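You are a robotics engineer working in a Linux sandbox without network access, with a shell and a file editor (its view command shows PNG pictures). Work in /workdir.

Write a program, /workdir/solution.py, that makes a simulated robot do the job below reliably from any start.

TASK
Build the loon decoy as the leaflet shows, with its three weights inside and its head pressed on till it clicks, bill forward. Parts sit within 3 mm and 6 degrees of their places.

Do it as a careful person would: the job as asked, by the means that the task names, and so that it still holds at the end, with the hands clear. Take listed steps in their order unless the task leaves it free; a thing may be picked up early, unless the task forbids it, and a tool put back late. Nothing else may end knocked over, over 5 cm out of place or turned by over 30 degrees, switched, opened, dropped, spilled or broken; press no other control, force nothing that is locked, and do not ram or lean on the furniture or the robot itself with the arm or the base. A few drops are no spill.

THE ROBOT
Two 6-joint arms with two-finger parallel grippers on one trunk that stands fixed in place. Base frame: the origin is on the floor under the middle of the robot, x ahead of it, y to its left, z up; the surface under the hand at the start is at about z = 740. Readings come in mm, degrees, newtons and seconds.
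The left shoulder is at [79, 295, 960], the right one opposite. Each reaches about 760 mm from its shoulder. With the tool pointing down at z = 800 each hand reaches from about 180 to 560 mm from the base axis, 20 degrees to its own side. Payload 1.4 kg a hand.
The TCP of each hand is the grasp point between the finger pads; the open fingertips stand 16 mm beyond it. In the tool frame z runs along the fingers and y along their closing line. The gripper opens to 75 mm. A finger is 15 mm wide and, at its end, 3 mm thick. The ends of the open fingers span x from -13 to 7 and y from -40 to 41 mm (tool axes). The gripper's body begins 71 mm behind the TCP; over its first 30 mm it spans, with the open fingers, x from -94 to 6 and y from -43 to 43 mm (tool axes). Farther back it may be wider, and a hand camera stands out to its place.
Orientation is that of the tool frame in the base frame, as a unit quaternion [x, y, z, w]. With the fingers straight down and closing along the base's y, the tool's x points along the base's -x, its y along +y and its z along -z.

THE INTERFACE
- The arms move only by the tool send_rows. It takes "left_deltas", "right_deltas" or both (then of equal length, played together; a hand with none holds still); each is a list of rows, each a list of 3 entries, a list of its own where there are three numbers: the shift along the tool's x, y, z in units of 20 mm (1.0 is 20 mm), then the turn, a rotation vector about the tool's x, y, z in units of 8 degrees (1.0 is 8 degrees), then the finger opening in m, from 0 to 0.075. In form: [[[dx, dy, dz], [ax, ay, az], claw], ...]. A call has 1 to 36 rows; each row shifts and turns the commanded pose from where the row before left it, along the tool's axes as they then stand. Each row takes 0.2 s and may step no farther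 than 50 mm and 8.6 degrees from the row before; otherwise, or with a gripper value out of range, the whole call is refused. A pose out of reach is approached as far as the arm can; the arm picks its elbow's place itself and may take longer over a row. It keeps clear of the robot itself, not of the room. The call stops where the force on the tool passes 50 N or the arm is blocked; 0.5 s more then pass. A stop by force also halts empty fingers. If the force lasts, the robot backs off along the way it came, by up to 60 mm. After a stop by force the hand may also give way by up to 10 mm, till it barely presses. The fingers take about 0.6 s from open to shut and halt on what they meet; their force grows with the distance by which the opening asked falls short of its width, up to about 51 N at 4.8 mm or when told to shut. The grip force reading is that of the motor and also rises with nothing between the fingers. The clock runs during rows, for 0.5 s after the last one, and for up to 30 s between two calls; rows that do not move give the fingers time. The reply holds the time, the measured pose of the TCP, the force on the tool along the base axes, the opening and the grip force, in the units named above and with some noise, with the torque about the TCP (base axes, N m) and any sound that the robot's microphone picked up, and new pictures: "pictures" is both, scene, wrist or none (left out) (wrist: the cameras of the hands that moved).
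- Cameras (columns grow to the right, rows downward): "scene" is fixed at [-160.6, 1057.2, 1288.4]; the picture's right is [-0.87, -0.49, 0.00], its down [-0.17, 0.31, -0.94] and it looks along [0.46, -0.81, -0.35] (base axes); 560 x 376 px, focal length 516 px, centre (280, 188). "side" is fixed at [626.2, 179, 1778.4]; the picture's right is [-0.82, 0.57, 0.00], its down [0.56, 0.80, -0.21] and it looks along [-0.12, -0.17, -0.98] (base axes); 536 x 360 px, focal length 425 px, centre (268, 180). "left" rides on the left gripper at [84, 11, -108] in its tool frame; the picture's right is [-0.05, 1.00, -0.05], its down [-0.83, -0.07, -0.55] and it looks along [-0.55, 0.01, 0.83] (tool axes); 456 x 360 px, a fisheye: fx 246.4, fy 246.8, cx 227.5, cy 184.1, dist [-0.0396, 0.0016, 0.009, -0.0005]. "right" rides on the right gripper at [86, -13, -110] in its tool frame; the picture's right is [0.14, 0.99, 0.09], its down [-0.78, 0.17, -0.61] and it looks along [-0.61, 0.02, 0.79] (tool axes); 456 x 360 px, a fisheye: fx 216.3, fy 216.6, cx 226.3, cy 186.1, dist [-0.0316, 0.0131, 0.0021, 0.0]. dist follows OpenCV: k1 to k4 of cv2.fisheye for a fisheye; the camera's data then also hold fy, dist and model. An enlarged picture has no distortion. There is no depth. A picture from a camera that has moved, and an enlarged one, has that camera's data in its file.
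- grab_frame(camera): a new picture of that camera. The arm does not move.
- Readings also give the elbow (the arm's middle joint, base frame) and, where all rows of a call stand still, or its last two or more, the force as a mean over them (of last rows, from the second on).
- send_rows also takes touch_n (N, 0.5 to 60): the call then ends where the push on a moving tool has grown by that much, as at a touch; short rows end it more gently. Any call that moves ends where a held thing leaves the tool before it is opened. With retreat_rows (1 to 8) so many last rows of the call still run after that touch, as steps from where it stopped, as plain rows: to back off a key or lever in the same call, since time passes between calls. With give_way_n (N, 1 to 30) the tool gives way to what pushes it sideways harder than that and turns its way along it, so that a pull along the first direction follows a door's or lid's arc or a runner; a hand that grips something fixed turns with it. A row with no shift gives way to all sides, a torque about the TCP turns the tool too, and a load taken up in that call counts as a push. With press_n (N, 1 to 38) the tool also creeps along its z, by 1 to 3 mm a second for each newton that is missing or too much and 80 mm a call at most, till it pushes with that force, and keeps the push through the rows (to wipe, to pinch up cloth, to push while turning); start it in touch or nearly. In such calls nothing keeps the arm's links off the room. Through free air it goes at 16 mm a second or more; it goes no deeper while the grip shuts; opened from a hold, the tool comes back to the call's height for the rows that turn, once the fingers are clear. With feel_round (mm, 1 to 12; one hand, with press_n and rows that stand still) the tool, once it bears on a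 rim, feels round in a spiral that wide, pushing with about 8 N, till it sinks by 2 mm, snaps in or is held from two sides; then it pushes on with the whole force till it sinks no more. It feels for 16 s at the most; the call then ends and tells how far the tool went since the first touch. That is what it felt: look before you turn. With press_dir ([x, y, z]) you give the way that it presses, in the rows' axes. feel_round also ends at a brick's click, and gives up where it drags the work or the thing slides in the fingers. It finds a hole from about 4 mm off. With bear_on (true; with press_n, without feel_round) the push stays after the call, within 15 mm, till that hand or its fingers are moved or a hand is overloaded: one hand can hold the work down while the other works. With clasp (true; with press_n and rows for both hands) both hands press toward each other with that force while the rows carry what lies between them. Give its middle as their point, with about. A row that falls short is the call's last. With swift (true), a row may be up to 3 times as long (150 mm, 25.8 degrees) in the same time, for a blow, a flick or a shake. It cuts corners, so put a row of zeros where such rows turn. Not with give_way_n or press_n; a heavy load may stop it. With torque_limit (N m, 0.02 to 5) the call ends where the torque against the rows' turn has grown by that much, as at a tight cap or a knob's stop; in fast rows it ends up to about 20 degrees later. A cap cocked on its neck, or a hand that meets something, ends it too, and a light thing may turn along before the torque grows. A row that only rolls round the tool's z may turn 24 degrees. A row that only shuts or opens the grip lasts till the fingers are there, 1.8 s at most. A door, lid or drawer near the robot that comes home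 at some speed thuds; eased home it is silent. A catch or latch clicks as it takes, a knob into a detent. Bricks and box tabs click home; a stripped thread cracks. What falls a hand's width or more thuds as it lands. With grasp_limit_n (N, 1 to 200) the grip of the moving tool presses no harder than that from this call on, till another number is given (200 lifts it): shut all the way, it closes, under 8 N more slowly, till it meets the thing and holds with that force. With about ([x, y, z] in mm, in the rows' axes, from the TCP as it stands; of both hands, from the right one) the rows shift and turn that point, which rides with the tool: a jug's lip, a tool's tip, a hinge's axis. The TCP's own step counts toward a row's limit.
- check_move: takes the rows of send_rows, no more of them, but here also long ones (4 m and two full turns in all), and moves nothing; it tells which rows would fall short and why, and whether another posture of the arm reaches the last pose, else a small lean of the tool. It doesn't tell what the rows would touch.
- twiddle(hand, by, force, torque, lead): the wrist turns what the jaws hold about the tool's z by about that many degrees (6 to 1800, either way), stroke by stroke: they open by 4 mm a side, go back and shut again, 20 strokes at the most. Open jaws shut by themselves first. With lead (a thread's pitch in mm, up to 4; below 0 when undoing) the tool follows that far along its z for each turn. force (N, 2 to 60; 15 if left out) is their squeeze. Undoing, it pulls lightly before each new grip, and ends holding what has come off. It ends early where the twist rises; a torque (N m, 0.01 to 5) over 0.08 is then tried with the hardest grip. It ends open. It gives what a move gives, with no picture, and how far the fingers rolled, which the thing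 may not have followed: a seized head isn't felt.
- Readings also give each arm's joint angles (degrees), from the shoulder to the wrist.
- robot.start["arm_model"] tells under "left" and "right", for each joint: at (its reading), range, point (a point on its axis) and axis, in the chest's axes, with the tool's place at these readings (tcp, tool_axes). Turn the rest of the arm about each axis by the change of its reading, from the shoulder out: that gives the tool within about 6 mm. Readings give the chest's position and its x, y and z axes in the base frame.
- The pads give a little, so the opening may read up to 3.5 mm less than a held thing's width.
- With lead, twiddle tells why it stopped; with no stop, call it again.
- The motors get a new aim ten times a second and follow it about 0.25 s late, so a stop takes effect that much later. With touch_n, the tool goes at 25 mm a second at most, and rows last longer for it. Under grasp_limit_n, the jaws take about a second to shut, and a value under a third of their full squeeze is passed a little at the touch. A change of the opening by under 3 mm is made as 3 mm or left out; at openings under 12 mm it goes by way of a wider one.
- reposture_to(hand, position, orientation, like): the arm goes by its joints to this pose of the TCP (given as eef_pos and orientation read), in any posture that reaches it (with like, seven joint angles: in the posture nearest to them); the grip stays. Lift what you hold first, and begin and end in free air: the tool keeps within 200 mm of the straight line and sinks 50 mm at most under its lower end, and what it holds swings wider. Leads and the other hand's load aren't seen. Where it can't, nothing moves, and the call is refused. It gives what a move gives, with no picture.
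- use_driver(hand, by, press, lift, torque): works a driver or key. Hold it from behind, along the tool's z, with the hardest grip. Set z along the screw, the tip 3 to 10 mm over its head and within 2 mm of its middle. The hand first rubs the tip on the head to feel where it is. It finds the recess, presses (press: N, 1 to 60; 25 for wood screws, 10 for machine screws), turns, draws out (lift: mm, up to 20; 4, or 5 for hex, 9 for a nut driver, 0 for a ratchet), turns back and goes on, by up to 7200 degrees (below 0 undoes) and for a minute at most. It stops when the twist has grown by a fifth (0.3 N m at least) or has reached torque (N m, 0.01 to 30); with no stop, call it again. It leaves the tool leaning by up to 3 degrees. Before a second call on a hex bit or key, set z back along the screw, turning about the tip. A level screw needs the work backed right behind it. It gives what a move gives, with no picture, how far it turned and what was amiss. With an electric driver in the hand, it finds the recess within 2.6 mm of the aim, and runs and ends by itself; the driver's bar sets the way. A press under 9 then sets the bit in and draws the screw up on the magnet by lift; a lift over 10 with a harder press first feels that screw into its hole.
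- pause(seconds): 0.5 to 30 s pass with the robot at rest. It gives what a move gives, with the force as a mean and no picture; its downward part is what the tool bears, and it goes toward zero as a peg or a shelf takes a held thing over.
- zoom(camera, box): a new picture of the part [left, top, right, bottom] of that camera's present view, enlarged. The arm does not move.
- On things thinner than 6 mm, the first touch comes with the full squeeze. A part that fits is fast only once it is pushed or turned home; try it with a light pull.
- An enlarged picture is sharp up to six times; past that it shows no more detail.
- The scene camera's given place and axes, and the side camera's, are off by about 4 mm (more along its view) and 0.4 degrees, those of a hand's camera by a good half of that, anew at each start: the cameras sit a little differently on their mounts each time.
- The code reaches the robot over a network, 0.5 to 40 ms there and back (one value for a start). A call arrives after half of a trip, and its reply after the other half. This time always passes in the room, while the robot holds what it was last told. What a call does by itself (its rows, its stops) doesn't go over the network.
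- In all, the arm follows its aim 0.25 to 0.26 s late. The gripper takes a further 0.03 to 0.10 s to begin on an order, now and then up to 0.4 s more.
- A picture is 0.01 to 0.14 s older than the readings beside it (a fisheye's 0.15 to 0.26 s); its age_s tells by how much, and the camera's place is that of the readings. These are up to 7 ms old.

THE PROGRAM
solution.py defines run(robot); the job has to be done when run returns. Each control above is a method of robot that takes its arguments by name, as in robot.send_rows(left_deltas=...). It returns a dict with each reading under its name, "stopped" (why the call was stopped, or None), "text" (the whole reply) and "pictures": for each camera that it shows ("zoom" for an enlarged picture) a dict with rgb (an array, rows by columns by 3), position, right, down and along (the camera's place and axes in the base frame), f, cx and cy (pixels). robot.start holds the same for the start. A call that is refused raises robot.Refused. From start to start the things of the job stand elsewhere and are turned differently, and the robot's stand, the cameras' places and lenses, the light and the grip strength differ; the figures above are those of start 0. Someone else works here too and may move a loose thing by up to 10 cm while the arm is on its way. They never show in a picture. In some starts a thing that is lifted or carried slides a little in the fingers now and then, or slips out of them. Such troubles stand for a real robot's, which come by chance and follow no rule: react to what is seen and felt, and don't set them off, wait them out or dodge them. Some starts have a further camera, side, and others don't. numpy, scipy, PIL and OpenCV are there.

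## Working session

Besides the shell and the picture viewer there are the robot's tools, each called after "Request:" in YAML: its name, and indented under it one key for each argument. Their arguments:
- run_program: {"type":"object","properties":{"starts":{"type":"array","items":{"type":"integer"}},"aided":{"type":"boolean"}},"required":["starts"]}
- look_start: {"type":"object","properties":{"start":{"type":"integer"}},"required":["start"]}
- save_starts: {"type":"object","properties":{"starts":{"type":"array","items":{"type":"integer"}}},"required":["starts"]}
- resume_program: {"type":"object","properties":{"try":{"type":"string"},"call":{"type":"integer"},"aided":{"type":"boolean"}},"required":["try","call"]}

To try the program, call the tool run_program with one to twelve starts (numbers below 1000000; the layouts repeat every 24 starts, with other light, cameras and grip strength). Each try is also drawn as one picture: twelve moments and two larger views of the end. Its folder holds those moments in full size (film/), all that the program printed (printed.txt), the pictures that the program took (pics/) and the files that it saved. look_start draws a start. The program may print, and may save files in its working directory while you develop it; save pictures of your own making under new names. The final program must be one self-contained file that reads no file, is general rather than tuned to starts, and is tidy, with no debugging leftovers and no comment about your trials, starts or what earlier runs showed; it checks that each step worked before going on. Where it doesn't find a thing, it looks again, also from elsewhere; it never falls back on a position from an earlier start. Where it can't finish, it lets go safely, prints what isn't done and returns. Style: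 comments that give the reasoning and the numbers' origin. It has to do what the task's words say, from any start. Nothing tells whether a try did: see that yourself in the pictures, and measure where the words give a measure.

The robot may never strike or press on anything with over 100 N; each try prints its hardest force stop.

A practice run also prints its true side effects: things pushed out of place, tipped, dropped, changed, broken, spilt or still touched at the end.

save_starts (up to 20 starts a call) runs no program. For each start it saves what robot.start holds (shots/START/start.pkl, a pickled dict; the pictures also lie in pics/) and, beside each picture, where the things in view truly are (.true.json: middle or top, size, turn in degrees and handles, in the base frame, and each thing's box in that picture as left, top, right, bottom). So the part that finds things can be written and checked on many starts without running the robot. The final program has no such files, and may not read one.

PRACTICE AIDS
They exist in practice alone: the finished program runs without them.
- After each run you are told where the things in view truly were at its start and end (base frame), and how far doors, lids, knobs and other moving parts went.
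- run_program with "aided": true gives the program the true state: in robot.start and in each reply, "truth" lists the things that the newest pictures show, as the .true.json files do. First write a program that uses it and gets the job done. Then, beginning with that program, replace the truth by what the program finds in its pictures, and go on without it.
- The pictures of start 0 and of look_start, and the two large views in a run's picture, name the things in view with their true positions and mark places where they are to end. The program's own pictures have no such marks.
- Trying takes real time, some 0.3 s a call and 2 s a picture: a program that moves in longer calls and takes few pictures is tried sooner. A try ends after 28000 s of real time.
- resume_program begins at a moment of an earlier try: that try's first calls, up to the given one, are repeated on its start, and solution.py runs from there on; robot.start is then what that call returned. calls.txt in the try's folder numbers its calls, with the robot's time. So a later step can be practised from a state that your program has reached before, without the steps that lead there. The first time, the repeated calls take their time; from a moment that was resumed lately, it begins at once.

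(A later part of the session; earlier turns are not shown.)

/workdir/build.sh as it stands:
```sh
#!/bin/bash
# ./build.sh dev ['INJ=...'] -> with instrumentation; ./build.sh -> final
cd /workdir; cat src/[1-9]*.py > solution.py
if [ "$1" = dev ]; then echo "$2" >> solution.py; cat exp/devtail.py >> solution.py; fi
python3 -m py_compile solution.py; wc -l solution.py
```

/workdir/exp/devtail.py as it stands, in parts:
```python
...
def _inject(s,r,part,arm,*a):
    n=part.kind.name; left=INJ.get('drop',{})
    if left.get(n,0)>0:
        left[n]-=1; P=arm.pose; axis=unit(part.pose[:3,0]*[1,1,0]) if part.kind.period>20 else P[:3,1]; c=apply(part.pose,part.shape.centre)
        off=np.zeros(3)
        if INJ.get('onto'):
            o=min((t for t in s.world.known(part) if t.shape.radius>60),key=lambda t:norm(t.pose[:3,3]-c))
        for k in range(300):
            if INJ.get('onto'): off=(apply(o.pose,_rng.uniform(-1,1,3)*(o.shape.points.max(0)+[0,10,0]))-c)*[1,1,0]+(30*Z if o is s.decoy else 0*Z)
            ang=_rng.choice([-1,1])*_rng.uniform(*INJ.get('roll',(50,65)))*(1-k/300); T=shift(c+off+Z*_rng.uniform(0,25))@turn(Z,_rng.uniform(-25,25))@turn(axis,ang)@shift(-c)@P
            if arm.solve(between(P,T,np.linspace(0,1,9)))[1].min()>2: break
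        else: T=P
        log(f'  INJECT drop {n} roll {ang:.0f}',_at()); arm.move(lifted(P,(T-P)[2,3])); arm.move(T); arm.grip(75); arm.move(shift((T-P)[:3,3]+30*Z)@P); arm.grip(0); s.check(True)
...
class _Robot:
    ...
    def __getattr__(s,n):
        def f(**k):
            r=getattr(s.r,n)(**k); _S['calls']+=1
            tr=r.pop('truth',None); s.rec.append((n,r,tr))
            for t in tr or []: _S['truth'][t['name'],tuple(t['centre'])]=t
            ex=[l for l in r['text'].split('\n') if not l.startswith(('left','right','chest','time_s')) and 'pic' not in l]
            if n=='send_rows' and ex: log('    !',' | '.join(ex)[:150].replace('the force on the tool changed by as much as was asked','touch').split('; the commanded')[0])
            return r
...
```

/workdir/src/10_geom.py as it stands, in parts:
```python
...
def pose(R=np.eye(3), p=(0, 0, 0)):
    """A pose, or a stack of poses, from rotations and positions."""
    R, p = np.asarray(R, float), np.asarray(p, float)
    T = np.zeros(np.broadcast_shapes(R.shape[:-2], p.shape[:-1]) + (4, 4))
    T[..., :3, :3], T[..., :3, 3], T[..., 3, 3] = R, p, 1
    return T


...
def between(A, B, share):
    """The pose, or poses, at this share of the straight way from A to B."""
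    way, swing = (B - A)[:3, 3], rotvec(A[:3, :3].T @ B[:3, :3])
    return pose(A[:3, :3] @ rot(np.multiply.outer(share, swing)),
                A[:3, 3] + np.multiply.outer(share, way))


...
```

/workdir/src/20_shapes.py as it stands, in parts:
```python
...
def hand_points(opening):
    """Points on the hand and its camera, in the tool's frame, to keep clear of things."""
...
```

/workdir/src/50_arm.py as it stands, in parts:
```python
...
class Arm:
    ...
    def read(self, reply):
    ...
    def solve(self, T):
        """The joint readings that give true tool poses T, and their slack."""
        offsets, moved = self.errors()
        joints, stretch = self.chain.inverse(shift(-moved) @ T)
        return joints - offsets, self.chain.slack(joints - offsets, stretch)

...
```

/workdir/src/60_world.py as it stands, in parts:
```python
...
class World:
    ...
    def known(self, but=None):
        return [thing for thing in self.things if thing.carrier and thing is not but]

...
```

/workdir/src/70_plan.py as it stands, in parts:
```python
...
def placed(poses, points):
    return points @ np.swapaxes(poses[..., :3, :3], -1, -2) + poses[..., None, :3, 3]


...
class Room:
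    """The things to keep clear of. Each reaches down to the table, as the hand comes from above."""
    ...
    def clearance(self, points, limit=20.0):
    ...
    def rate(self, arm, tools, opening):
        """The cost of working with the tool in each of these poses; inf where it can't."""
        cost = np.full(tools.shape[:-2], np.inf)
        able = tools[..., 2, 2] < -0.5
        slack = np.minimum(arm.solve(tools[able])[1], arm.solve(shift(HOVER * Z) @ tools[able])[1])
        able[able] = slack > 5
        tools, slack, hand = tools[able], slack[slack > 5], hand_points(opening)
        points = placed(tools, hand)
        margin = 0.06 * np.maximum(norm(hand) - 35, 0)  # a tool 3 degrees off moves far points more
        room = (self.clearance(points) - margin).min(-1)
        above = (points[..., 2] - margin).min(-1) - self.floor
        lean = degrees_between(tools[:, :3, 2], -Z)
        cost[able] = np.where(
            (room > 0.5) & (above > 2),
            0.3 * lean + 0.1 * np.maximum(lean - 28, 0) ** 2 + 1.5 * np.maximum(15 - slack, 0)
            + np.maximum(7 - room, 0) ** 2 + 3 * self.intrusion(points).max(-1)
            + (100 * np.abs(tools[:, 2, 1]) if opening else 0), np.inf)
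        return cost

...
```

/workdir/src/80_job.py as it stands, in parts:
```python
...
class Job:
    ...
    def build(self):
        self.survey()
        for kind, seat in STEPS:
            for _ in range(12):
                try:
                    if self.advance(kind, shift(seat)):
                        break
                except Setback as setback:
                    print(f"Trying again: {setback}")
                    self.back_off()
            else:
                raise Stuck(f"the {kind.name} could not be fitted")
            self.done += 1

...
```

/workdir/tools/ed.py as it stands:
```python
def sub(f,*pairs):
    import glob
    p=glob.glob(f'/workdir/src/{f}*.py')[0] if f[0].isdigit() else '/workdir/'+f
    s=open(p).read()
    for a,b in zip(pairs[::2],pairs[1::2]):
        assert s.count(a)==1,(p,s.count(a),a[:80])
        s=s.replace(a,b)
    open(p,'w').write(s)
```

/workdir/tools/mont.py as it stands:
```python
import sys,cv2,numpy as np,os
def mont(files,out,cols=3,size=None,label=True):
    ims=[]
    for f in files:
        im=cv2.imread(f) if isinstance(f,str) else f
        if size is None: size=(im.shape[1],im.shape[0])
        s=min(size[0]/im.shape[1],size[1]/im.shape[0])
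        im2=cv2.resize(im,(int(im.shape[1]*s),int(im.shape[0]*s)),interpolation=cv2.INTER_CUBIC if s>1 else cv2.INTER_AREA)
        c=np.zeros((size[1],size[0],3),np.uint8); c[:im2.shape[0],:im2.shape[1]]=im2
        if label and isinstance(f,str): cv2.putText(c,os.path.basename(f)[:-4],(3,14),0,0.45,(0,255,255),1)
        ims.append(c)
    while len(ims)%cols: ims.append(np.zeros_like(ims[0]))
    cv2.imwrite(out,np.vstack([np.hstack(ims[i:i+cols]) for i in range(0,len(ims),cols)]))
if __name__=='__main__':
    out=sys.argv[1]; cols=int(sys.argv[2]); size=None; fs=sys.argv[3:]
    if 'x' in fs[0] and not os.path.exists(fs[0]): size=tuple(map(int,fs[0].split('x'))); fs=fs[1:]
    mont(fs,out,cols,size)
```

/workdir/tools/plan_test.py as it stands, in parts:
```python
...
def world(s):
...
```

Request:
run_program:
  starts: [0,1,2,4]
  aided: true

```text
start 0: the program ran to its end; ended at 841 s after 520 calls; force stops 1, the hardest at 50 N; side effects: loon weight0 was dropped, not set down; picture: runs/027_start0/film.png
truly, at the start (base frame, mm): decoy hull middle [494.0, 25.0, 779.0], turned -78.0 degrees; decoy wing middle [533.0, 248.0, 753.0], turned -87.0 degrees; decoy wing middle [456.0, 269.0, 753.0], turned -89.0 degrees; ballast weight middle [661.0, -61.0, 754.0], turned -153.0 degrees; ballast weight middle [394.0, -62.0, 754.0], turned 166.0 degrees; ballast weight middle [437.0, -219.0, 754.0], turned -114.0 degrees; decoy back middle [642.0, 107.0, 763.0], turned 110.0 degrees; decoy tail middle [330.0, 114.0, 753.0], turned -16.0 degrees; striped collar middle [384.0, 23.0, 748.0], turned 132.0 degrees; decoy head middle [650.0, -184.0, 754.0], turned -126.0 degrees; reel rung middle [416.0, 420.0, 771.0], turned -91.0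 degrees; reel rung middle [500.0, 391.0, 771.0], turned -50.0 degrees; reel rung middle [395.0, 483.0, 771.0], turned -94.0 degrees; reel rung middle [514.0, 474.0, 771.0], turned -99.0 degrees; reel knob middle [583.0, 482.0, 751.0], turned -118.0 degrees
truly, at the end (base frame, mm): decoy hull middle [494.0, 25.0, 779.0], turned -78.0 degrees; decoy wing middle [535.0, 18.0, 793.0], turned -78.0 degrees; decoy wing middle [459.0, 1.0, 793.0], turned -79.0 degrees; ballast weight middle [665.0, -60.0, 752.0], turned 115.0 degrees; ballast weight middle [488.0, 60.0, 782.0], turned -137.0 degrees; ballast weight middle [495.0, 23.0, 782.0], turned -89.0 degrees; decoy back middle [642.0, 107.0, 763.0], turned 110.0 degrees; decoy tail middle [330.0, 114.0, 753.0], turned -16.0 degrees; striped collar middle [384.0, 23.0, 748.0], turned 132.0 degrees; decoy head middle [650.0, -184.0, 754.0], turned -126.0 degrees; decoy leaflet middle [838.0, -22.0, 873.0], turned -90.0 degrees; reel rung middle [395.0, 483.0, 771.0], turned -94.0 degrees; reel rung middle [500.0, 391.0, 771.0], turned -50.0 degrees; reel rung middle [416.0, 420.0, 771.0], turned -91.0 degrees; reel wall plate middle [488.0, 653.0, 804.0], turned -84.0 degrees
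JUDGE FAIL ['weight', 'back', 'tail', 'collar', 'head'] n9 worst 387.2 snap False done 4

start 1: the program ran to its end; ended at 989 s after 634 calls; force stops 0; side effects: loon weight1 was dropped, not set down; picture: runs/027_start1/film.png
truly, at the start (base frame, mm): decoy hull middle [369.0, -114.0, 783.0], turned -141.0 degrees; decoy wing middle [530.0, 161.0, 757.0], turned -86.0 degrees; decoy wing middle [409.0, 121.0, 757.0], turned -99.0 degrees; ballast weight middle [570.0, -338.0, 758.0], turned -172.0 degrees; ballast weight middle [600.0, -277.0, 758.0], turned -68.0 degrees; ballast weight middle [283.0, -308.0, 758.0], turned -86.0 degrees; decoy back middle [615.0, -21.0, 767.0], turned -109.0 degrees; decoy tail middle [581.0, -170.0, 757.0], turned 102.0 degrees; striped collar middle [245.0, -444.0, 753.0], turned 154.0 degrees; decoy head middle [506.0, -440.0, 758.0], turned 0.0 degrees; reel rung middle [432.0, 388.0, 775.0], turned -107.0 degrees; reel rung middle [457.0, 352.0, 775.0], turned -144.0 degrees; reel wall plate middle [507.0, 504.0, 808.0], turned -111.0 degrees; reel rung middle [597.0, 355.0, 775.0], turned -64.0 degrees; reel rung middle [587.0, 244.0, 775.0], turned -110.0 degrees; axle spacer middle [653.0, 450.0, 752.0], turned -111.0 degrees
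truly, at the end (base frame, mm): decoy hull middle [370.0, -114.0, 783.0], turned -141.0 degrees; decoy wing middle [383.0, -154.0, 797.0], turned -140.0 degrees; decoy wing middle [334.0, -94.0, 797.0], turned -141.0 degrees; ballast weight middle [398.0, -91.0, 786.0], turned 58.0 degrees; ballast weight middle [595.0, -267.0, 755.0], turned -135.0 degrees; ballast weight middle [369.0, -115.0, 786.0], turned -2.0 degrees; decoy back middle [615.0, -21.0, 767.0], turned -109.0 degrees; decoy tail middle [581.0, -170.0, 757.0], turned 102.0 degrees; striped collar middle [245.0, -444.0, 753.0], turned 154.0 degrees; decoy head middle [502.0, -453.0, 758.0], turned -18.0 degrees; reel rung middle [432.0, 388.0, 775.0], turned -107.0 degrees; decoy leaflet middle [784.0, -199.0, 877.0], turned -97.0 degrees; reel rung middle [457.0, 352.0, 775.0], turned -144.0 degrees; reel rung middle [587.0, 244.0, 775.0], turned -110.0 degrees; reel wall plate middle [507.0, 504.0, 808.0], turned -111.0 degrees
JUDGE FAIL ['weight', 'back', 'tail', 'collar', 'head'] n9 worst 439.4 snap False done 4

start 2: the program ran to its end; ended at 570 s after 345 calls; force stops 0; side effects: none; picture: runs/027_start2/film.png
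truly, at the start (base frame, mm): decoy hull middle [506.0, -66.0, 770.0], turned -71.0 degrees; decoy wing middle [487.0, 207.0, 744.0], turned -81.0 degrees; decoy wing middle [346.0, 190.0, 744.0], turned -109.0 degrees; ballast weight middle [334.0, -357.0, 745.0], turned 9.0 degrees; ballast weight middle [316.0, -90.0, 745.0], turned 4.0 degrees; ballast weight middle [642.0, -205.0, 745.0], turned -109.0 degrees; decoy back middle [591.0, 188.0, 754.0], turned 125.0 degrees; decoy tail middle [623.0, -12.0, 744.0], turned -114.0 degrees; striped collar middle [344.0, -182.0, 740.0], turned -23.0 degrees; decoy head middle [580.0, -402.0, 745.0], turned 149.0 degrees; reel rung middle [371.0, 360.0, 762.0], turned -80.0 degrees; reel rung middle [432.0, 364.0, 762.0], turned -31.0 degrees; reel rung middle [377.0, 481.0, 762.0], turned -98.0 degrees; reel knob middle [549.0, 399.0, 742.0], turned -46.0 degrees
truly, at the end (base frame, mm): decoy hull middle [506.0, -66.0, 770.0], turned -71.0 degrees; decoy wing middle [304.0, -28.0, 743.0], turned 27.0 degrees; decoy wing middle [346.0, 190.0, 744.0], turned -109.0 degrees; ballast weight middle [334.0, -357.0, 745.0], turned 9.0 degrees; ballast weight middle [316.0, -90.0, 745.0], turned 4.0 degrees; ballast weight middle [642.0, -205.0, 745.0], turned -109.0 degrees; decoy back middle [593.0, 189.0, 754.0], turned 123.0 degrees; decoy tail middle [623.0, -12.0, 744.0], turned -114.0 degrees; striped collar middle [344.0, -182.0, 740.0], turned -23.0 degrees; decoy head middle [580.0, -402.0, 745.0], turned 149.0 degrees; reel rung middle [377.0, 481.0, 762.0], turned -98.0 degrees; reel rung middle [371.0, 360.0, 762.0], turned -80.0 degrees; reel wall plate middle [441.0, 602.0, 795.0], turned -76.0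 degrees; reel rung middle [432.0, 364.0, 762.0], turned -31.0 degrees
JUDGE FAIL ['wing', 'wing', 'weight', 'weight', 'weight', 'back', 'tail', 'collar', 'head'] n9 worst 476.5 snap False done 0

start 4: the program ran to its end; ended at 647 s after 421 calls; force stops 0; side effects: none; picture: runs/027_start4/film.png
truly, at the start (base frame, mm): decoy hull middle [514.0, -112.0, 776.0], turned -78.0 degrees; decoy wing middle [590.0, 114.0, 750.0], turned -97.0 degrees; decoy wing middle [516.0, 191.0, 750.0], turned -76.0 degrees; ballast weight middle [370.0, -109.0, 751.0], turned 44.0 degrees; ballast weight middle [499.0, -405.0, 751.0], turned -107.0 degrees; ballast weight middle [442.0, -358.0, 751.0], turned 125.0 degrees; decoy back middle [356.0, 90.0, 760.0], turned -90.0 degrees; decoy tail middle [621.0, -133.0, 750.0], turned -106.0 degrees; striped collar middle [525.0, -350.0, 745.0], turned 139.0 degrees; decoy head middle [343.0, -288.0, 751.0], turned 28.0 degrees; reel rung middle [365.0, 357.0, 768.0], turned -86.0 degrees; reel rung middle [476.0, 333.0, 768.0], turned -109.0 degrees
truly, at the end (base frame, mm): decoy hull middle [484.0, -110.0, 776.0], turned -77.0 degrees; decoy wing middle [525.0, -117.0, 790.0], turned -77.0 degrees; decoy wing middle [449.0, -134.0, 790.0], turned -77.0 degrees; ballast weight middle [475.0, -75.0, 779.0], turned -118.0 degrees; ballast weight middle [483.0, -112.0, 779.0], turned 161.0 degrees; ballast weight middle [442.0, -358.0, 751.0], turned 125.0 degrees; decoy back middle [356.0, 90.0, 760.0], turned -90.0 degrees; decoy tail middle [621.0, -133.0, 750.0], turned -106.0 degrees; striped collar middle [525.0, -350.0, 745.0], turned 139.0 degrees; decoy head middle [343.0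, -288.0, 751.0], turned 28.0 degrees; decoy leaflet middle [788.0, -90.0, 870.0], turned -90.0 degrees; reel rung middle [361.0, 474.0, 768.0], turned -69.0 degrees; reel wall plate middle [409.0, 617.0, 801.0], turned -34.0 degrees; reel rung middle [365.0, 357.0, 768.0], turned -86.0 degrees; pegged disc middle [421.0, 782.0, 752.0], turned -88.0 degrees
JUDGE FAIL ['weight', 'back', 'tail', 'collar', 'head'] n9 worst 340.7 snap False done 4
```

```bash
cd /workdir && python3 tools/sum.py 027 | cut -c1-520 | sed "s/FAIL.*//; s/INJECT drop [^;]*; [a-z+-]* slipped[^;]*;\?//g"; grep -B12 -A6 "50 N\|force on the tool pass\|arm was stopped\|blocked" runs/027_start0/log.txt | cut -c1-180 | head -50
```

```text
027/0 wi:P#!LPDPDPDPDP!PBLPDP!PI+ wi:P#!LP!LPI+ we:P#!LP#!LP#!LPDPI+ we:PI+ | hy-48/88 | 
       wing+ lies otherwise than planned for [c180]; wing+ lies otherwise than planned for [c236];  wing- isn't where it was [c305];   
027/1 wi:P#!LLPDP!P!LPDP!PDPI+ wi:P#!LPBLPBLPBLPBLPDPI+ we:P#!LP#!LP#!LSLPDPI+ we:PI+ | hy123/88 | 
       wing+ lies otherwise than planned for [c126]; wing+ isn't where it was [c131]; wing+ lies otherwise than planned for [c165];    
027/2 wi:P#!LPDPDPDPDPDPDPDPDPDPDPD! | hy-140/88 | 
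       STUCK wing+ could not be fitted [c339]
027/4 wi:TP#!LPDPI+ wi:P#!LPDP!LPI+ we:P#!LP#!LP#!LPDPI+ we:PI+ | hy105/88 | 
        wing- isn't where it was [c228];   
      k109 head mm0 sup 0.75 sh 0.81 sur 1.4 [-0.5 -0.7  1.6] [-0.  -0.1 -0.1]
      k109 head mm25 sup 0.75 sh 0.81 sur 1.4 [-0.5 -0.8  1.5] [-0.  -0.1 -0.1]
      k109 head mm25L sup 0.75 sh 0.80 sur 0.6 [-0.4 -0.6  1.7] [ 0.1  0.1 -0.3]
      k109 weight mm0 sup 0.81 sh 1.00 sur 1.2 [-0.6 -0.9  1.5] [-0.1  0.2  0. ]
      k110 weight mm0 sup 0.84 sh 1.00 sur 1.1 [-0.9 -0.7  0.1] [-0.2 -0.  -0.1]
    reach True [0.1 0.6 1.1] F [-3.3, -1.6, 0.7]
      k111 weight mm0 sup 0.72 sh 0.83 sur 0.8 [-1.3  0.3  1.5] [-0.  -0.4 -0.2]
      k111 weight mm20 sup 0.72 sh 0.83 sur 0.8 [-1.4  0.3  1.4] [-0.  -0.4 -0.2]
      k111 weight mm20L sup 0.72 sh 0.88 sur 0.3 [-1.2  0.1  1.8] [-0.7 -0.4 -0.7]
      k112 weight mm0 sup 0.91 sh 0.83 sur 1.0 [-1.   0.2  2.6] [-0.2  0.  -0. ]
    width 20.7
  INJECT drop weight roll -55 [c418 cpu120]
    ! stops so far: 1, the hardest at 50 N | stopped in row 10 (right hand): the force on the tool passed its limit at 50 N (the readings are from after the
    ! stops so far: 1, the hardest at 50 N
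    ! stops so far: 1, the hardest at 50 N
    ! stops so far: 1, the hardest at 50 N
    LOSE weight
  SETBACK the weight slipped out of the fingers [c423 cpu120]
    ! stops so far: 1, the hardest at 50 N
ADVANCE weight [c424 cpu120]
  look_over [651.4 -61.8 831.1] 340 0 True [c424 cpu120]
    ! stops so far: 1, the hardest at 50 N
    ! stops so far: 1, the hardest at 50 N
    ! stops so far: 1, the hardest at 50 N
    ! stops so far: 1, the hardest at 50 N
      k113 hull mm0 sup 0.93 sh 0.84 sur 1.2 [ 1.2  1.4 -0.6] [ 0.7 -0.3 -0.1]
      k113 collar mm0 sup 0.88 sh 1.00 sur 1.1 [-0.3 -0.1  1.8] [-0.2 -0.1 -0.1]
      k114 weight mm6 sup 0.61 sh 1.00 sur 1.2 [ 2.   3.7 -0.3] [ 2.2 -2.1  0.3]
      k114 weight mm6 sup 0.61 sh 1.00 sur 1.0 [ 2.8  1.8 -2.3] [-5.1 -1.5 -0.1]
      k114 weight mm6 sup 0.59 sh 1.00 sur 0.6 [-2.9 -1.1  1.3] [ 2.8  0.3 -0. ]
      k114 weight mm6 sup 0.57 sh 1.00 sur 1.0 [2.1 0.5 0.4] [-5.2  1.7 -0.1]
--
      k116 weight mm6 sup 0.26 sh 1.00 sur 0.3 [-1.4  1.6  1. ] [-0.7  0.2  0.1]
      k116 weight mm6 sup 0.25 sh 1.00 sur 0.3 [-0.7 -0.3 -0.5] [-2.  -0.4  0.1]
      k116 weight mm6 sup 0.24 sh 1.00 sur 0.4 [0.8 0.7 1.2] [ 3.  -0.5 -0.1]
      k116 weight mm6 sup 0.26 sh 1.00 sur 0.3 [ 0.5  1.6 -1.4] [ 0.  -0.1  2.2]
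      k116 weight mm6 sup 0.26 sh 1.00 sur 0.3 [-1.4  1.6  1. ] [-0.7  0.2  0.1]
      k117 weight mm6 sup 0.35 sh 1.00 sur 0.6 [-1.8  1.2 -2.7] [ 1.  -1.1  0. ]
      k117 weight mm6 sup 0.34 sh 1.00 sur 0.7 [-0.4  0.3 -2.4] [-6.4 -0.7  0.1]
      k117 weight mm6 sup 0.33 sh 1.00 sur 0.8 [-0.3  0.1  1. ] [-7.5 -0.1 -0.1]
      k117 weight mm6 sup 0.32 sh 1.00 sur 0.9 [-3.8 -0.8  2.1] [-5.9 -0.8 -0. ]
      k117 weight mm6 sup 0.39 sh 1.00 sur 0.6 [ 1.2 -0.9  3.3] [0. 0. 1.]
      k117 weight mm6 sup 0.39 sh 1.00 sur 0.6 [ 1.2 -0.9  3.3] [0. 0. 1.]
  pick right [392. -60. 752.] yaw 75 tilt 91 | tool [378. -42. 761.] yaw 128 tilt 26 roll 1 pad [ 0.  0. 18.] slack 42 [c432 cpu125]
    ! stops so far: 1, the hardest at 50 N
    ! stops so far: 1, the hardest at 50 N
    ! stops so far: 1, the hardest at 50 N
    ! stops so far: 1, the hardest at 50 N
      k118 tips mm8 sup 0.69 sh 1.00 sur 0.5 [ 0.3 -0.  -0.2] [-0.  0.  0.]
      k118 hull mm0 sup 0.93 sh 1.00 sur 2.0 [-3.  -2.5  0. ] [0.3 0.5 0.4]
```

```bash
cd /workdir && grep -v "^      k" runs/027_start2/log.txt | sed -n '/INJECT/,$p' | grep -v "reach\|look_over\|    !\|ADVANCE" | cut -c1-170 | head -50
```

```text
  INJECT drop wing+ roll 42 [c84 cpu29]
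    LOSE wing+
  SETBACK the wing+ slipped out of the fingers [c89 cpu29]
    FOUND wing+ [518. 220. 758.] yaw -68 tilt 170
  pick left [518. 220. 758.] yaw -68 tilt 170 | tool [508. 250. 761.] yaw -69 tilt 11 roll 3 pad [-29.4  -0.5  10. ] slack 53 [c95 cpu44]
    width 32.6
  set_down [452. 208. 758.] yaw 60 tilt 168 | tool [437. 182. 762.] yaw 60 tilt 13 [c122 cpu46]
  pick left [452. 209. 758.] yaw 60 tilt 168 | tool [454. 216. 762.] yaw 60 tilt 6 roll 6 pad [ 6.6 -0.5 10. ] slack 40 [c127 cpu55]
    width 31.7
  set_down [267.  31. 758.] yaw -90 tilt 168 | tool [268.  25. 762.] yaw -90 tilt 7 [c141 cpu57]
  pick left [268.  31. 758.] yaw -90 tilt 168 | tool [269.  25. 762.] yaw -90 tilt 6 roll 6 pad [ 6.6 -0.5 10. ] slack 59 [c146 cpu67]
    width 31.9
  set_down [301. -33. 758.] yaw 30 tilt 168 | tool [305. -28. 759.] yaw 30 tilt 5 [c159 cpu68]
  pick left [299. -33. 758.] yaw 30 tilt 168 | tool [304. -28. 762.] yaw 30 tilt 6 roll 6 pad [ 6.6 -0.5 10. ] slack 40 [c164 cpu78]
    width 31.5
  set_down [301. -33. 758.] yaw 30 tilt 168 | tool [306. -29. 760.] yaw 30 tilt 9 [c181 cpu80]
  pick left [300. -35. 757.] yaw 30 tilt 168 | tool [290. -38. 761.] yaw 31 tilt 7 roll 6 pad [-11.4  -0.5  10. ] slack 39 [c186 cpu90]
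    width 32.6
  set_down [301. -33. 757.] yaw 30 tilt 168 | tool [291. -37. 759.] yaw 31 tilt 9 [c203 cpu91]
  pick left [300. -33. 757.] yaw 30 tilt 168 | tool [305. -29. 761.] yaw 30 tilt 6 roll 6 pad [ 6.6 -0.5 10. ] slack 39 [c208 cpu101]
    width 31.2
  set_down [301. -33. 757.] yaw 30 tilt 168 | tool [307. -28. 760.] yaw 30 tilt 9 [c222 cpu103]
  pick left [301. -33. 757.] yaw 30 tilt 168 | tool [275. -46. 761.] yaw 31 tilt 7 roll 6 pad [-29.4  -0.5  10. ] slack 37 [c227 cpu113]
    width 33.7
  set_down [301. -33. 757.] yaw 30 tilt 168 | tool [276. -46. 761.] yaw 31 tilt 10 [c242 cpu114]
  pick left [299. -33. 757.] yaw 30 tilt 168 | tool [274. -45. 761.] yaw 30 tilt 7 roll 6 pad [-29.4  -0.5  10. ] slack 37 [c247 cpu124]
    width 32.8
  set_down [301. -33. 757.] yaw 30 tilt 168 | tool [277. -46. 760.] yaw 32 tilt 10 [c264 cpu126]
  pick left [300. -33. 757.] yaw 30 tilt 168 | tool [289. -37. 761.] yaw -150 tilt 6 roll -6 pad [-11.4  -0.5  10. ] slack 31 [c269 cpu136]
    width 33.0
  set_down [301. -33. 757.] yaw 30 tilt 168 | tool [288. -39. 759.] yaw -151 tilt 10 [c287 cpu138]
  pick left [301. -33. 757.] yaw 30 tilt 168 | tool [306. -28. 761.] yaw 30 tilt 6 roll 6 pad [ 6.6 -0.5 10. ] slack 39 [c294 cpu148]
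    width 31.7
  set_down [301. -33. 757.] yaw 30 tilt 168 | tool [307. -28. 760.] yaw 30 tilt 8 [c310 cpu150]
  pick left [300. -32. 757.] yaw 30 tilt 168 | tool [305. -28. 761.] yaw -150 tilt 6 roll -6 pad [ 6.6 -0.5 10. ] slack 29 [c315 cpu160]
    width 31.9
  set_down [301. -33. 757.] yaw 30 tilt 168 | tool [305. -30. 761.] yaw -151 tilt 10 [c332 cpu162]
STUCK the wing+ could not be fitted [c339 cpu162]
PRINT Not finished: the wing+ could not be fitted. Still to fit: wing+, wing-, weight, weight, weight, tail, back, collar, head.
TRUTH wing [-102 -179   -5] 98/168; wing [-294  -68    0] -38/0; weig [ 219 -257    0] 80/0; weig [ -39 -187    0] 75/0; weig [176  83   0] -38/0; back [-213  165    0] -
JUDGE FAIL ['wing', 'wing', 'weight', 'weight', 'weight', 'back', 'tail', 'collar', 'head'] n9 worst 476.5 snap False done 0
END done 0 [c343 cpu162] pics 105
```

```bash
cd /workdir && grep -v "^      k" runs/027_start1/log.txt | sed -n '/INJECT drop wing-/,/INJECT drop weight/p' | grep -v "reach\|look_over\|    !\|ADVANCE" | cut -c1-170 | head -30;  grep -v "^      k" runs/027_start1/log.txt | grep -B3 -A4 "shove" | cut -c1-170
```

```text
  INJECT drop wing- roll 70 [c245 cpu88]
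    LOSE wing-
  SETBACK the wing- slipped out of the fingers [c250 cpu88]
    FOUND wing- [436. 133. 761.] yaw -81 tilt 86
  pick left [436. 133. 761.] yaw -81 tilt 86 | tool [445. 146. 774.] yaw -81 tilt 4 roll 4 pad [-11.4  -1.5  12.2] slack 48 [c256 cpu99]
    width 23.2
  put_back [c273 cpu100]
    LOSE wing-
    FOUND wing- [438. 136. 761.] yaw -80 tilt 91
  pick left [438. 136. 761.] yaw -80 tilt 91 | tool [445. 167. 772.] yaw -80 tilt 2 roll -1 pad [-29.4  -1.5  12.2] slack 46 [c286 cpu112]
    width 23.2
  put_back [c303 cpu112]
    LOSE wing-
    FOUND wing- [435. 134. 761.] yaw -83 tilt 90
  pick left [435. 134. 761.] yaw -83 tilt 90 | tool [444. 166. 772.] yaw 97 tilt 5 roll 0 pad [-29.4  -1.5  12.2] slack 11 [c314 cpu123]
    width 23.2
  put_back [c325 cpu124]
    LOSE wing-
    FOUND wing- [435. 134. 761.] yaw -85 tilt 90
  pick left [435. 134. 761.] yaw -85 tilt 90 | tool [448. 129. 773.] yaw -85 tilt 1 roll -0 pad [ 6.6 -1.5 12.2] slack 44 [c337 cpu135]
    width 23.2
  put_back [c351 cpu136]
    LOSE wing-
    FOUND wing- [435. 133. 761.] yaw -86 tilt 90
  pick left [435. 133. 761.] yaw -86 tilt 90 | tool [446. 146. 773.] yaw 94 tilt 5 roll -0 pad [-11.4  -1.5  12.2] slack 11 [c362 cpu147]
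    width 23.2
  set_down [384. 214. 771.] yaw -120 tilt 31 | tool [388. 225. 788.] yaw 55 tilt 59 [c379 cpu148]
  pick left [389. 210. 745.] yaw -117 tilt 0 | tool [393. 219. 767.] yaw 63 tilt 0 roll 0 pad [-10.    0.   12.5] slack 49 [c385 cpu149]
    width 31.6
  insert tool [343. -83. 808.] yaw 40 tilt 1 slack 31 [c397 cpu149]
  SETBACK the weight slipped out of the fingers [c500 cpu164]
ADVANCE weight [c501 cpu164]
  look_over [ 573.1 -349.5  880.2] 340 0 True [c501 cpu164]
  shove right [ 603. -279.  755.] yaw -134 tilt 91 -> [ 603. -280.  755.] yaw -171 tilt 91 | tool [ 571. -289.  767.] yaw -105 tilt 0 [11.5 19.9  0. ] [c508 cpu170]
    reach True [ 0.1 -0.4 -1.2] F [-5.0, 0.1, 0.0]
    reach True [-1.5 -0.6 -1.7] F [-5.6, -0.8, 0.8]
    LOSE weight
ADVANCE weight [c527 cpu171]
```

```bash
cd /workdir && python3 - <<'EOF'
exec(open('tools/ed.py').read())
sub('70','able = tools[..., 2, 2] < -0.5','able = tools[..., 2, 2] < -0.42')
sub('80','for _ in range(12):','for _ in range(16):')
s=open('exp/devtail.py').read()
s=s.replace("if not l.startswith(('left','right','chest','time_s'))","if not l.startswith(('left','right','chest','time_s','stops so'))")
s=s.replace("if arm.solve(between(P,T,np.linspace(0,1,9)))[1].min()>2: break","if arm.solve(between(P,T,np.linspace(0,1,9)))[1].min()>2 and placed(between(P,T,np.linspace(0,1,9)),hand_points(75))[...,2].min()>s.table.pose[2,3]+15 and Room(s.world,s.world.known(part)).clearance(placed(between(P,T,np.linspace(0,1,9)),hand_points(75))).min()>4 and T[2,2]<-.25: break")
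open('exp/devtail.py','w').write(s)
EOF
./build.sh dev 'INJ=dict(drop={"wing+":1,"wing-":1,"tail":1,"back":1,"collar":1},steps=[0,1,5,6,7],roll=(45,80))'
```

```text
2006 solution.py
```

Request:
run_program:
  starts: [2,6,8,9]
  aided: true

```text
start 2: the program ran to its end; ended at 763 s after 473 calls; force stops 0; side effects: none; picture: runs/028_start2/film.png
truly, at the start (base frame, mm): decoy hull middle [506.0, -66.0, 770.0], turned -71.0 degrees; decoy wing middle [487.0, 207.0, 744.0], turned -81.0 degrees; decoy wing middle [346.0, 190.0, 744.0], turned -109.0 degrees; ballast weight middle [334.0, -357.0, 745.0], turned 9.0 degrees; ballast weight middle [316.0, -90.0, 745.0], turned 4.0 degrees; ballast weight middle [642.0, -205.0, 745.0], turned -109.0 degrees; decoy back middle [591.0, 188.0, 754.0], turned 125.0 degrees; decoy tail middle [623.0, -12.0, 744.0], turned -114.0 degrees; striped collar middle [344.0, -182.0, 740.0], turned -23.0 degrees; decoy head middle [580.0, -402.0, 745.0], turned 149.0 degrees; reel rung middle [371.0, 360.0, 762.0], turned -80.0 degrees; reel rung middle [432.0, 364.0, 762.0], turned -31.0 degrees; reel rung middle [377.0, 481.0, 762.0], turned -98.0 degrees; reel knob middle [549.0, 399.0, 742.0], turned -46.0 degrees
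truly, at the end (base frame, mm): decoy hull middle [461.0, -152.0, 770.0], turned -69.0 degrees; decoy wing middle [502.0, -152.0, 784.0], turned -69.0 degrees; decoy wing middle [431.0, -180.0, 784.0], turned -69.0 degrees; ballast weight middle [334.0, -357.0, 745.0], turned 9.0 degrees; ballast weight middle [316.0, -89.0, 745.0], turned 6.0 degrees; ballast weight middle [642.0, -205.0, 745.0], turned -109.0 degrees; decoy back middle [461.0, -155.0, 794.0], turned 110.0 degrees; decoy tail middle [502.0, -257.0, 784.0], turned -69.0 degrees; striped collar middle [428.0, -63.0, 780.0], turned 66.0 degrees; decoy head middle [580.0, -402.0, 745.0], turned 149.0 degrees; reel rung middle [377.0, 481.0, 762.0], turned -98.0 degrees; reel rung middle [371.0, 360.0, 762.0], turned -80.0 degrees; reel wall plate middle [441.0, 602.0, 795.0], turned -76.0 degrees; reel rung middle [432.0, 364.0, 762.0], turned -31.0 degrees
JUDGE FAIL ['weight', 'weight', 'weight', 'head'] n9 worst 410.7 snap False done 5

start 6: the program ran to its end; ended at 758 s after 489 calls; force stops 0; side effects: none; picture: runs/028_start6/film.png
truly, at the start (base frame, mm): decoy hull middle [474.0, -246.0, 772.0], turned -120.0 degrees; decoy wing middle [567.0, -19.0, 746.0], turned -82.0 degrees; decoy wing middle [379.0, 66.0, 746.0], turned -128.0 degrees; ballast weight middle [604.0, -358.0, 747.0], turned 165.0 degrees; ballast weight middle [330.0, -309.0, 747.0], turned -53.0 degrees; ballast weight middle [274.0, -274.0, 747.0], turned 126.0 degrees; decoy back middle [648.0, -65.0, 756.0], turned 77.0 degrees; decoy tail middle [484.0, -488.0, 746.0], turned -22.0 degrees; striped collar middle [325.0, -171.0, 742.0], turned 115.0 degrees; decoy head middle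 [260.0, -398.0, 747.0], turned -32.0 degrees; reel rung middle [437.0, 311.0, 764.0], turned -145.0 degrees; reel rung middle [552.0, 307.0, 764.0], turned -149.0 degrees; reel rung middle [536.0, 262.0, 764.0], turned -160.0 degrees; reel wall plate middle [603.0, 466.0, 797.0], turned -138.0 degrees; reel rung middle [594.0, 187.0, 764.0], turned -108.0 degrees; decoy leaflet middle [734.0, -345.0, 866.0], turned -106.0 degrees
truly, at the end (base frame, mm): decoy hull middle [475.0, -246.0, 772.0], turned -120.0 degrees; decoy wing middle [500.0, -279.0, 786.0], turned -120.0 degrees; decoy wing middle [433.0, -240.0, 786.0], turned -120.0 degrees; ballast weight middle [604.0, -358.0, 747.0], turned 165.0 degrees; ballast weight middle [330.0, -309.0, 747.0], turned -53.0 degrees; ballast weight middle [274.0, -274.0, 747.0], turned 126.0 degrees; decoy back middle [474.0, -248.0, 796.0], turned 60.0 degrees; decoy tail middle [419.0, -344.0, 786.0], turned -121.0 degrees; striped collar middle [521.0, -163.0, 782.0], turned 162.0 degrees; decoy head middle [260.0, -398.0, 747.0], turned -32.0 degrees
JUDGE FAIL ['weight', 'weight', 'weight', 'head'] n9 worst 389.8 snap False done 5

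start 8: the program ran to its end; ended at 1146 s after 689 calls; force stops 0; side effects: none; picture: runs/028_start8/film.png
truly, at the start (base frame, mm): decoy hull middle [429.0, -210.0, 784.0], turned -98.0 degrees; decoy wing middle [494.0, 46.0, 758.0], turned -96.0 degrees; decoy wing middle [398.0, 79.0, 758.0], turned -91.0 degrees; ballast weight middle [586.0, -322.0, 759.0], turned -155.0 degrees; ballast weight middle [464.0, -371.0, 759.0], turned -154.0 degrees; ballast weight middle [406.0, -489.0, 759.0], turned 0.0 degrees; decoy back middle [578.0, -186.0, 768.0], turned -99.0 degrees; decoy tail middle [334.0, -82.0, 758.0], turned 53.0 degrees; striped collar middle [312.0, -262.0, 754.0], turned 107.0 degrees; decoy head middle [309.0, -409.0, 759.0], turned 21.0 degrees; reel rung middle [416.0, 286.0, 776.0], turned -142.0 degrees; reel rung middle [551.0, 265.0, 776.0], turned -91.0 degrees
truly, at the end (base frame, mm): decoy hull middle [429.0, -210.0, 784.0], turned -98.0 degrees; decoy wing middle [465.0, -231.0, 798.0], turned -97.0 degrees; decoy wing middle [389.0, -221.0, 798.0], turned -98.0 degrees; ballast weight middle [586.0, -322.0, 759.0], turned -155.0 degrees; ballast weight middle [464.0, -371.0, 759.0], turned -154.0 degrees; ballast weight middle [327.0, -502.0, 759.0], turned -2.0 degrees; decoy back middle [429.0, -213.0, 808.0], turned 82.0 degrees; decoy tail middle [414.0, -322.0, 798.0], turned -98.0 degrees; striped collar middle [442.0, -117.0, 794.0], turned -153.0 degrees; decoy head middle [309.0, -409.0, 759.0], turned 21.0 degrees
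JUDGE FAIL ['weight', 'weight', 'weight', 'head'] n9 worst 360.8 snap False done 5

start 9: the program ran to its end; ended at 1017 s after 463 calls; force stops 0; side effects: none; picture: runs/028_start9/film.png
truly, at the start (base frame, mm): decoy hull middle [479.0, -218.0, 783.0], turned -170.0 degrees; decoy wing middle [525.0, 96.0, 757.0], turned -95.0 degrees; decoy wing middle [340.0, 125.0, 757.0], turned -109.0 degrees; ballast weight middle [400.0, -357.0, 758.0], turned 104.0 degrees; ballast weight middle [537.0, -525.0, 758.0], turned 26.0 degrees; ballast weight middle [504.0, -395.0, 758.0], turned -22.0 degrees; decoy back middle [590.0, 164.0, 767.0], turned -102.0 degrees; decoy tail middle [643.0, -445.0, 757.0], turned -156.0 degrees; striped collar middle [643.0, -11.0, 753.0], turned 15.0 degrees; decoy head middle [245.0, -456.0, 758.0], turned -95.0 degrees; reel rung middle [480.0, 392.0, 775.0], turned -84.0 degrees; reel rung middle [418.0, 261.0, 775.0], turned -129.0 degrees; reel rung middle [484.0, 329.0, 775.0], turned -130.0 degrees; reel wall plate middle [467.0, 548.0, 808.0], turned -67.0 degrees; reel rung middle [490.0, 263.0, 775.0], turned -143.0 degrees; pegged disc middle [488.0, 706.0, 760.0], turned -93.0 degrees
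truly, at the end (base frame, mm): decoy hull middle [479.0, -218.0, 783.0], turned -170.0 degrees; decoy wing middle [470.0, -259.0, 797.0], turned -171.0 degrees; decoy wing middle [340.0, -14.0, 756.0], turned 170.0 degrees; ballast weight middle [400.0, -357.0, 758.0], turned 104.0 degrees; ballast weight middle [537.0, -525.0, 758.0], turned 26.0 degrees; ballast weight middle [504.0, -395.0, 758.0], turned -22.0 degrees; decoy back middle [594.0, 165.0, 767.0], turned -96.0 degrees; decoy tail middle [643.0, -445.0, 757.0], turned -156.0 degrees; striped collar middle [643.0, -11.0, 753.0], turned 15.0 degrees; decoy head middle [245.0, -456.0, 758.0], turned -95.0 degrees; reel wall plate middle [467.0, 548.0, 808.0], turned -67.0 degrees; reel rung middle [480.0, 392.0, 775.0], turned -84.0 degrees
JUDGE FAIL ['wing', 'weight', 'weight', 'weight', 'back', 'tail', 'collar', 'head'] n9 worst 449.8 snap False done 1
```

```bash
cd /workdir && cat > tools/s.sh <<'EOF'
python3 /workdir/tools/sum.py $1 | sed "s/FAIL.*//; s/INJECT drop [^;]*; [a-z+-]* slipped[^;]*;\?//g; s/lies otherwise than planned for/otherwise/g" | cut -c1-520
EOF
bash tools/s.sh 028; for d in runs/028*; do grep -v "^      k" $d/log.txt | grep -A14 INJECT | grep -m40 "FOUND" | awk '{printf "%s %s; ", $2, $NF}'; echo; done
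```

```text
028/2 wi:P#!LPDPI+ wi:P!LP!LP#!LPI+ ta:SLP#!LTPI+ ba:P#!LPI+ co:P#!LPI+ | hy-142/88 | 
       wing- slipped  [c163]; wing- slipped  [c180];    
028/6 wi:P#!LPDP!LPI+ wi:P#!LPI+ ta:P#!LPDPDPI+ ba:P#!LPDPI+ co:P#!LPI+ | hy88/88 | 
       wing+ isn't where it was [c115];    
028/8 wi:P#!LLPDPDP!LP!LPDPDP!LLLPDPI+ wi:P#!LPBLPDP!PI+ ta:P#!LPDPI+ ba:P#!LPBLPDP!PI+ co:P#!LPI+ | hy119/88 | 
       wing+ otherwise [c164]; wing+ isn't where it was [c175]; wing+ isn't where it was [c235];  wing- otherwise [c397];   back otherwise [c590]; 
028/9 wi:P#!LPDP!LPDP!LPDP!LPI+ wi:P#!LPDP!P!LLP!LLP!LLP!LLP!LLP!LLP!LLP!LLP!LLP!LLP!LLP!LLP!! | hy75/88 | 
       wing+ isn't where it was [c115]; wing+ isn't where it was [c155]; wing+ isn't where it was [c191];  wing- otherwise [c282]; wing- isn't where it was [c287]; wing- isn't where it was [c301]; wing- isn't where it was [c315]; wing- isn't where it was [c329]; wing- isn't where it was [c343]; wing- isn't where it was [c357]; wing- isn't where it was [c371]; wing- isn't where it was [c385]; wing- isn't where it was [c399]; wing- isn't where it was [c413]; wing- isn't where it was [c427]; wing- isn't where it was [
wing+ 0; wing- 0; tail 0; back 0; collar 0; 
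wing+ 0; wing- 0; tail 175; back 0; collar 0; 
wing+ 167; wing- 91; wing- 89; tail 175; back 91; back 87; collar 0; 
wing+ 91; wing- 168; 
```

```bash
cd /workdir && grep -v "^      k" runs/028_start9/log.txt | sed -n '/INJECT/,$p' | grep -v "reach\|    !\|ADVANCE\|LOSE" | cut -c1-150 | head -48; grep -A40 "c287" runs/028_start9/log.txt | grep wing- | tail -22
```

```text
  INJECT drop wing+ roll 75 [c72 cpu26]
  SETBACK the wing+ slipped out of the fingers [c77 cpu26]
  look_over [522.8  92.6 831.4] 340 0 True [c78 cpu26]
    FOUND wing+ [534.  92. 759.] yaw -64 tilt 91
  pick left [534.  92. 759.] yaw -64 tilt 91 | tool [510. 114. 770.] yaw -64 tilt 5 roll 1 pad [-29.4   1.5  12.2] slack 34 [c84 cpu37]
    width 23.6
  set_down [333. -83. 767.] yaw -30 tilt 31 | tool [309. -64. 785.] yaw -24 tilt 59 [c103 cpu38]
  pick right [329. -88. 742.] yaw -29 tilt 0 | tool [307. -76. 765.] yaw 151 tilt 0 roll 0 pad [-25.    0.   12.5] slack 16 [c109 cpu39]
  SETBACK the wing+ isn't where it was [c115 cpu39]
  look_over [328.7 -88.2 742.4] 340 0 True [c116 cpu39]
    FOUND wing+ [328. -57. 759.] yaw -50 tilt 90
  pick left [328. -57. 759.] yaw -50 tilt 90 | tool [311. -55. 771.] yaw -50 tilt 1 roll -0 pad [-11.4   1.5  12.2] slack 35 [c121 cpu51]
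    width 23.6
  set_down [333. -24. 769.] yaw -30 tilt 31 | tool [324. -15. 785.] yaw -30 tilt 58 [c143 cpu52]
  pick right [330. -30. 742.] yaw -29 tilt 0 | tool [308. -18. 764.] yaw 151 tilt 0 roll 0 pad [-25.    0.   12.5] slack 22 [c149 cpu52]
  SETBACK the wing+ isn't where it was [c155 cpu53]
  look_over [329.5 -29.9 742. ] 340 0 True [c156 cpu53]
    FOUND wing+ [268.  37. 759.] yaw -16 tilt 90
  pick left [268.  37. 759.] yaw -16 tilt 90 | tool [254.  28. 770.] yaw -16 tilt 5 roll 0 pad [-11.4   1.5  12.2] slack 48 [c162 cpu63]
    width 23.6
  set_down [333. -24. 768.] yaw -30 tilt 31 | tool [325. -15. 785.] yaw -36 tilt 58 [c179 cpu64]
  pick right [330. -30. 742.] yaw -29 tilt 0 | tool [321. -26. 764.] yaw 151 tilt 0 roll 0 pad [-10.    0.   12.5] slack 20 [c185 cpu64]
  SETBACK the wing+ isn't where it was [c191 cpu65]
  look_over [329.8 -30.4 741.8] 340 0 True [c192 cpu65]
    FOUND wing+ [350.   3. 742.] yaw -38 tilt 0
  pick right [350.   3. 742.] yaw -38 tilt 0 | tool [343.   9. 765.] yaw 142 tilt 0 roll 0 pad [-10.    0.   12.5] slack 29 [c198 cpu71]
    width 31.6
  insert tool [ 481. -261.  806.] yaw 10 tilt 2 slack 38 [c214 cpu72]
    misfit 0.23
  SEATED wing+ [0.3 0.3 0. ] [c233 cpu72]
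  pick right [341. 122. 742.] yaw -108 tilt 0 | tool [339. 115. 765.] yaw 72 tilt 10 roll -0 pad [ 5.   0.  12.5] slack 36 [c233 cpu73]
    width 30.8
  INJECT drop wing- roll -64 [c245 cpu73]
  SETBACK the wing- slipped out of the fingers [c250 cpu73]
  look_over [343.8 119.6 838.1] 340 0 True [c251 cpu73]
    FOUND wing- [279. 147. 766.] yaw -129 tilt 168
  pick left [279. 147. 766.] yaw -129 tilt 168 | tool [284. 157. 770.] yaw 51 tilt 5 roll 5 pad [-11.4   0.5  10. ] slack 42 [c256 cpu90]
    width 32.2
  set_down [336.   9. 788.] yaw 150 tilt 121 | tool [347.   5. 788.] yaw -30 tilt 63 [c272 cpu91]
  pick left [338.   9. 759.] yaw 145 tilt 90 | tool [340.  -7. 770.] yaw -35 tilt 0 roll 0 pad [-11.4  -1.5  12.2] slack 40 [c278 cpu96]
  SETBACK the wing- lies otherwise than planned for [c282 cpu97]
  pick left [341. -12. 759.] yaw 170 tilt 90 | tool [350. -26. 771.] yaw -10 tilt 0 roll -0 pad [-11.4  -1.5  12.2] slack 38 [c283 cpu101]
  SETBACK the wing- isn't where it was [c287 cpu102]
  look_over [341.1 -12.  758.9] 340 0 True [c288 cpu102]
  look_over [341.1 -12.  758.9] 400 90 True [c293 cpu107]
    FOUND wing- [341. -21. 766.] yaw 170 tilt 166
  pick left [341. -21. 766.] yaw 170 tilt 166 | tool [352. -21. 770.] yaw -10 tilt 7 roll 7 pad [-11.4   0.5  10. ] slack 30 [c298 cpu124]
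  SETBACK the wing- isn't where it was [c301 cpu124]
      k77 wing- mm6 sup 0.19 sh 1.00 sur 1.0 [0.7 1.8 0.5] [-0.7 -1.4 -1.3]
      k77 wing- mm6 sup 0.32 sh 1.00 sur 0.4 [-0.1 -1.4 -0.7] [0.2 0.6 0. ]
      k77 wing- mm6 sup 0.34 sh 1.00 sur 1.0 [-0.7 -1.8  2.2] [ 0.   0.  -2.2]
      k77 wing- mm6 sup 0.73 sh 1.00 sur 0.7 [ 3.8  2.8 -0.3] [-0.9  0.8  0.5]
      k79 wing- mm6 sup 0.33 sh 1.00 sur 1.0 [-0.4  1.   0.8] [-1.9  0.   0.4]
      k79 wing- mm6 sup 0.94 sh 1.00 sur 0.8 [-1.3 -0.9  0.2] [-1.6 -0.4  0.4]
      k79 wing- mm6 sup 0.50 sh 1.00 sur 2.4 [ 3.4 -3.2 -3.3] [4.4 0.8 0.8]
      k79 wing- mm6 sup 0.39 sh 1.00 sur 1.9 [-2.9 -0.3  3.7] [3.9 0.2 0.4]
      k79 wing- mm6 sup 0.22 sh 1.00 sur 0.4 [-1.6  0.3  1. ] [ 0.1 -0.  -1. ]
      k79 wing- mm6 sup 0.40 sh 1.00 sur 0.3 [0.8 3.9 0.6] [ 0.1  0.1 -0.4]
      k79 wing- mm6 sup 0.26 sh 1.00 sur 2.5 [ 2.8  1.8 -2.1] [-4.7 -0.9  4.3]
      k79 wing- mm6 sup 0.33 sh 1.00 sur 1.0 [-0.3  1.1  0.7] [-2.   0.6  0.3]
      k79 wing- mm6 sup 0.37 sh 1.00 sur 1.6 [-4.  -0.7  3.9] [-0.   0.1 -0.8]
      k79 wing- mm6 sup 0.94 sh 1.00 sur 0.8 [-1.3 -0.9  0.2] [-1.6 -0.4  0.4]
    FOUND wing- [341. -21. 766.] yaw 170 tilt 166
      k80 wing- mm0 sup 0.43 sh 1.00 sur 1.6 [ 1.5 -1.7  0.7] [0.1 0.7 0.9]
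      k80 wing- mm25 sup 0.47 sh 1.00 sur 2.2 [-0.5 -2.2  2.2] [ 0.9 -0.2 -0.7]
      k80 wing- mm25L sup 0.37 sh 1.00 sur 2.1 [-0.7 -2.2  1.9] [ 1.3  0.3 -1. ]
    LOSE wing-
  SETBACK the wing- isn't where it was [c301 cpu124]
ADVANCE wing- [c302 cpu124]
      k82 wing- mm6 sup 0.47 sh 1.00 sur 0.6 [-4.7 -1.1 -5.4] [ 0.7 -0.3 -0.6]
```

```bash
cd /workdir && d=runs/028_start9; python3 tools/mont.py v/a.png 3 520x410 $d/k073.jpg $d/k074.jpg $d/k077.jpg $d/k079.jpg $d/k080.jpg $d/k082.jpg; grep "k07[345] wing" $d/log.txt; grep TRUTH $d/log.txt | cut -c1-100
```

```text
TRUTH wing [16 39 40] -1/0; wing [ 101 -225   -5] -20/168; weig [102 123   0] -86/0; weig [ -4 312  
```

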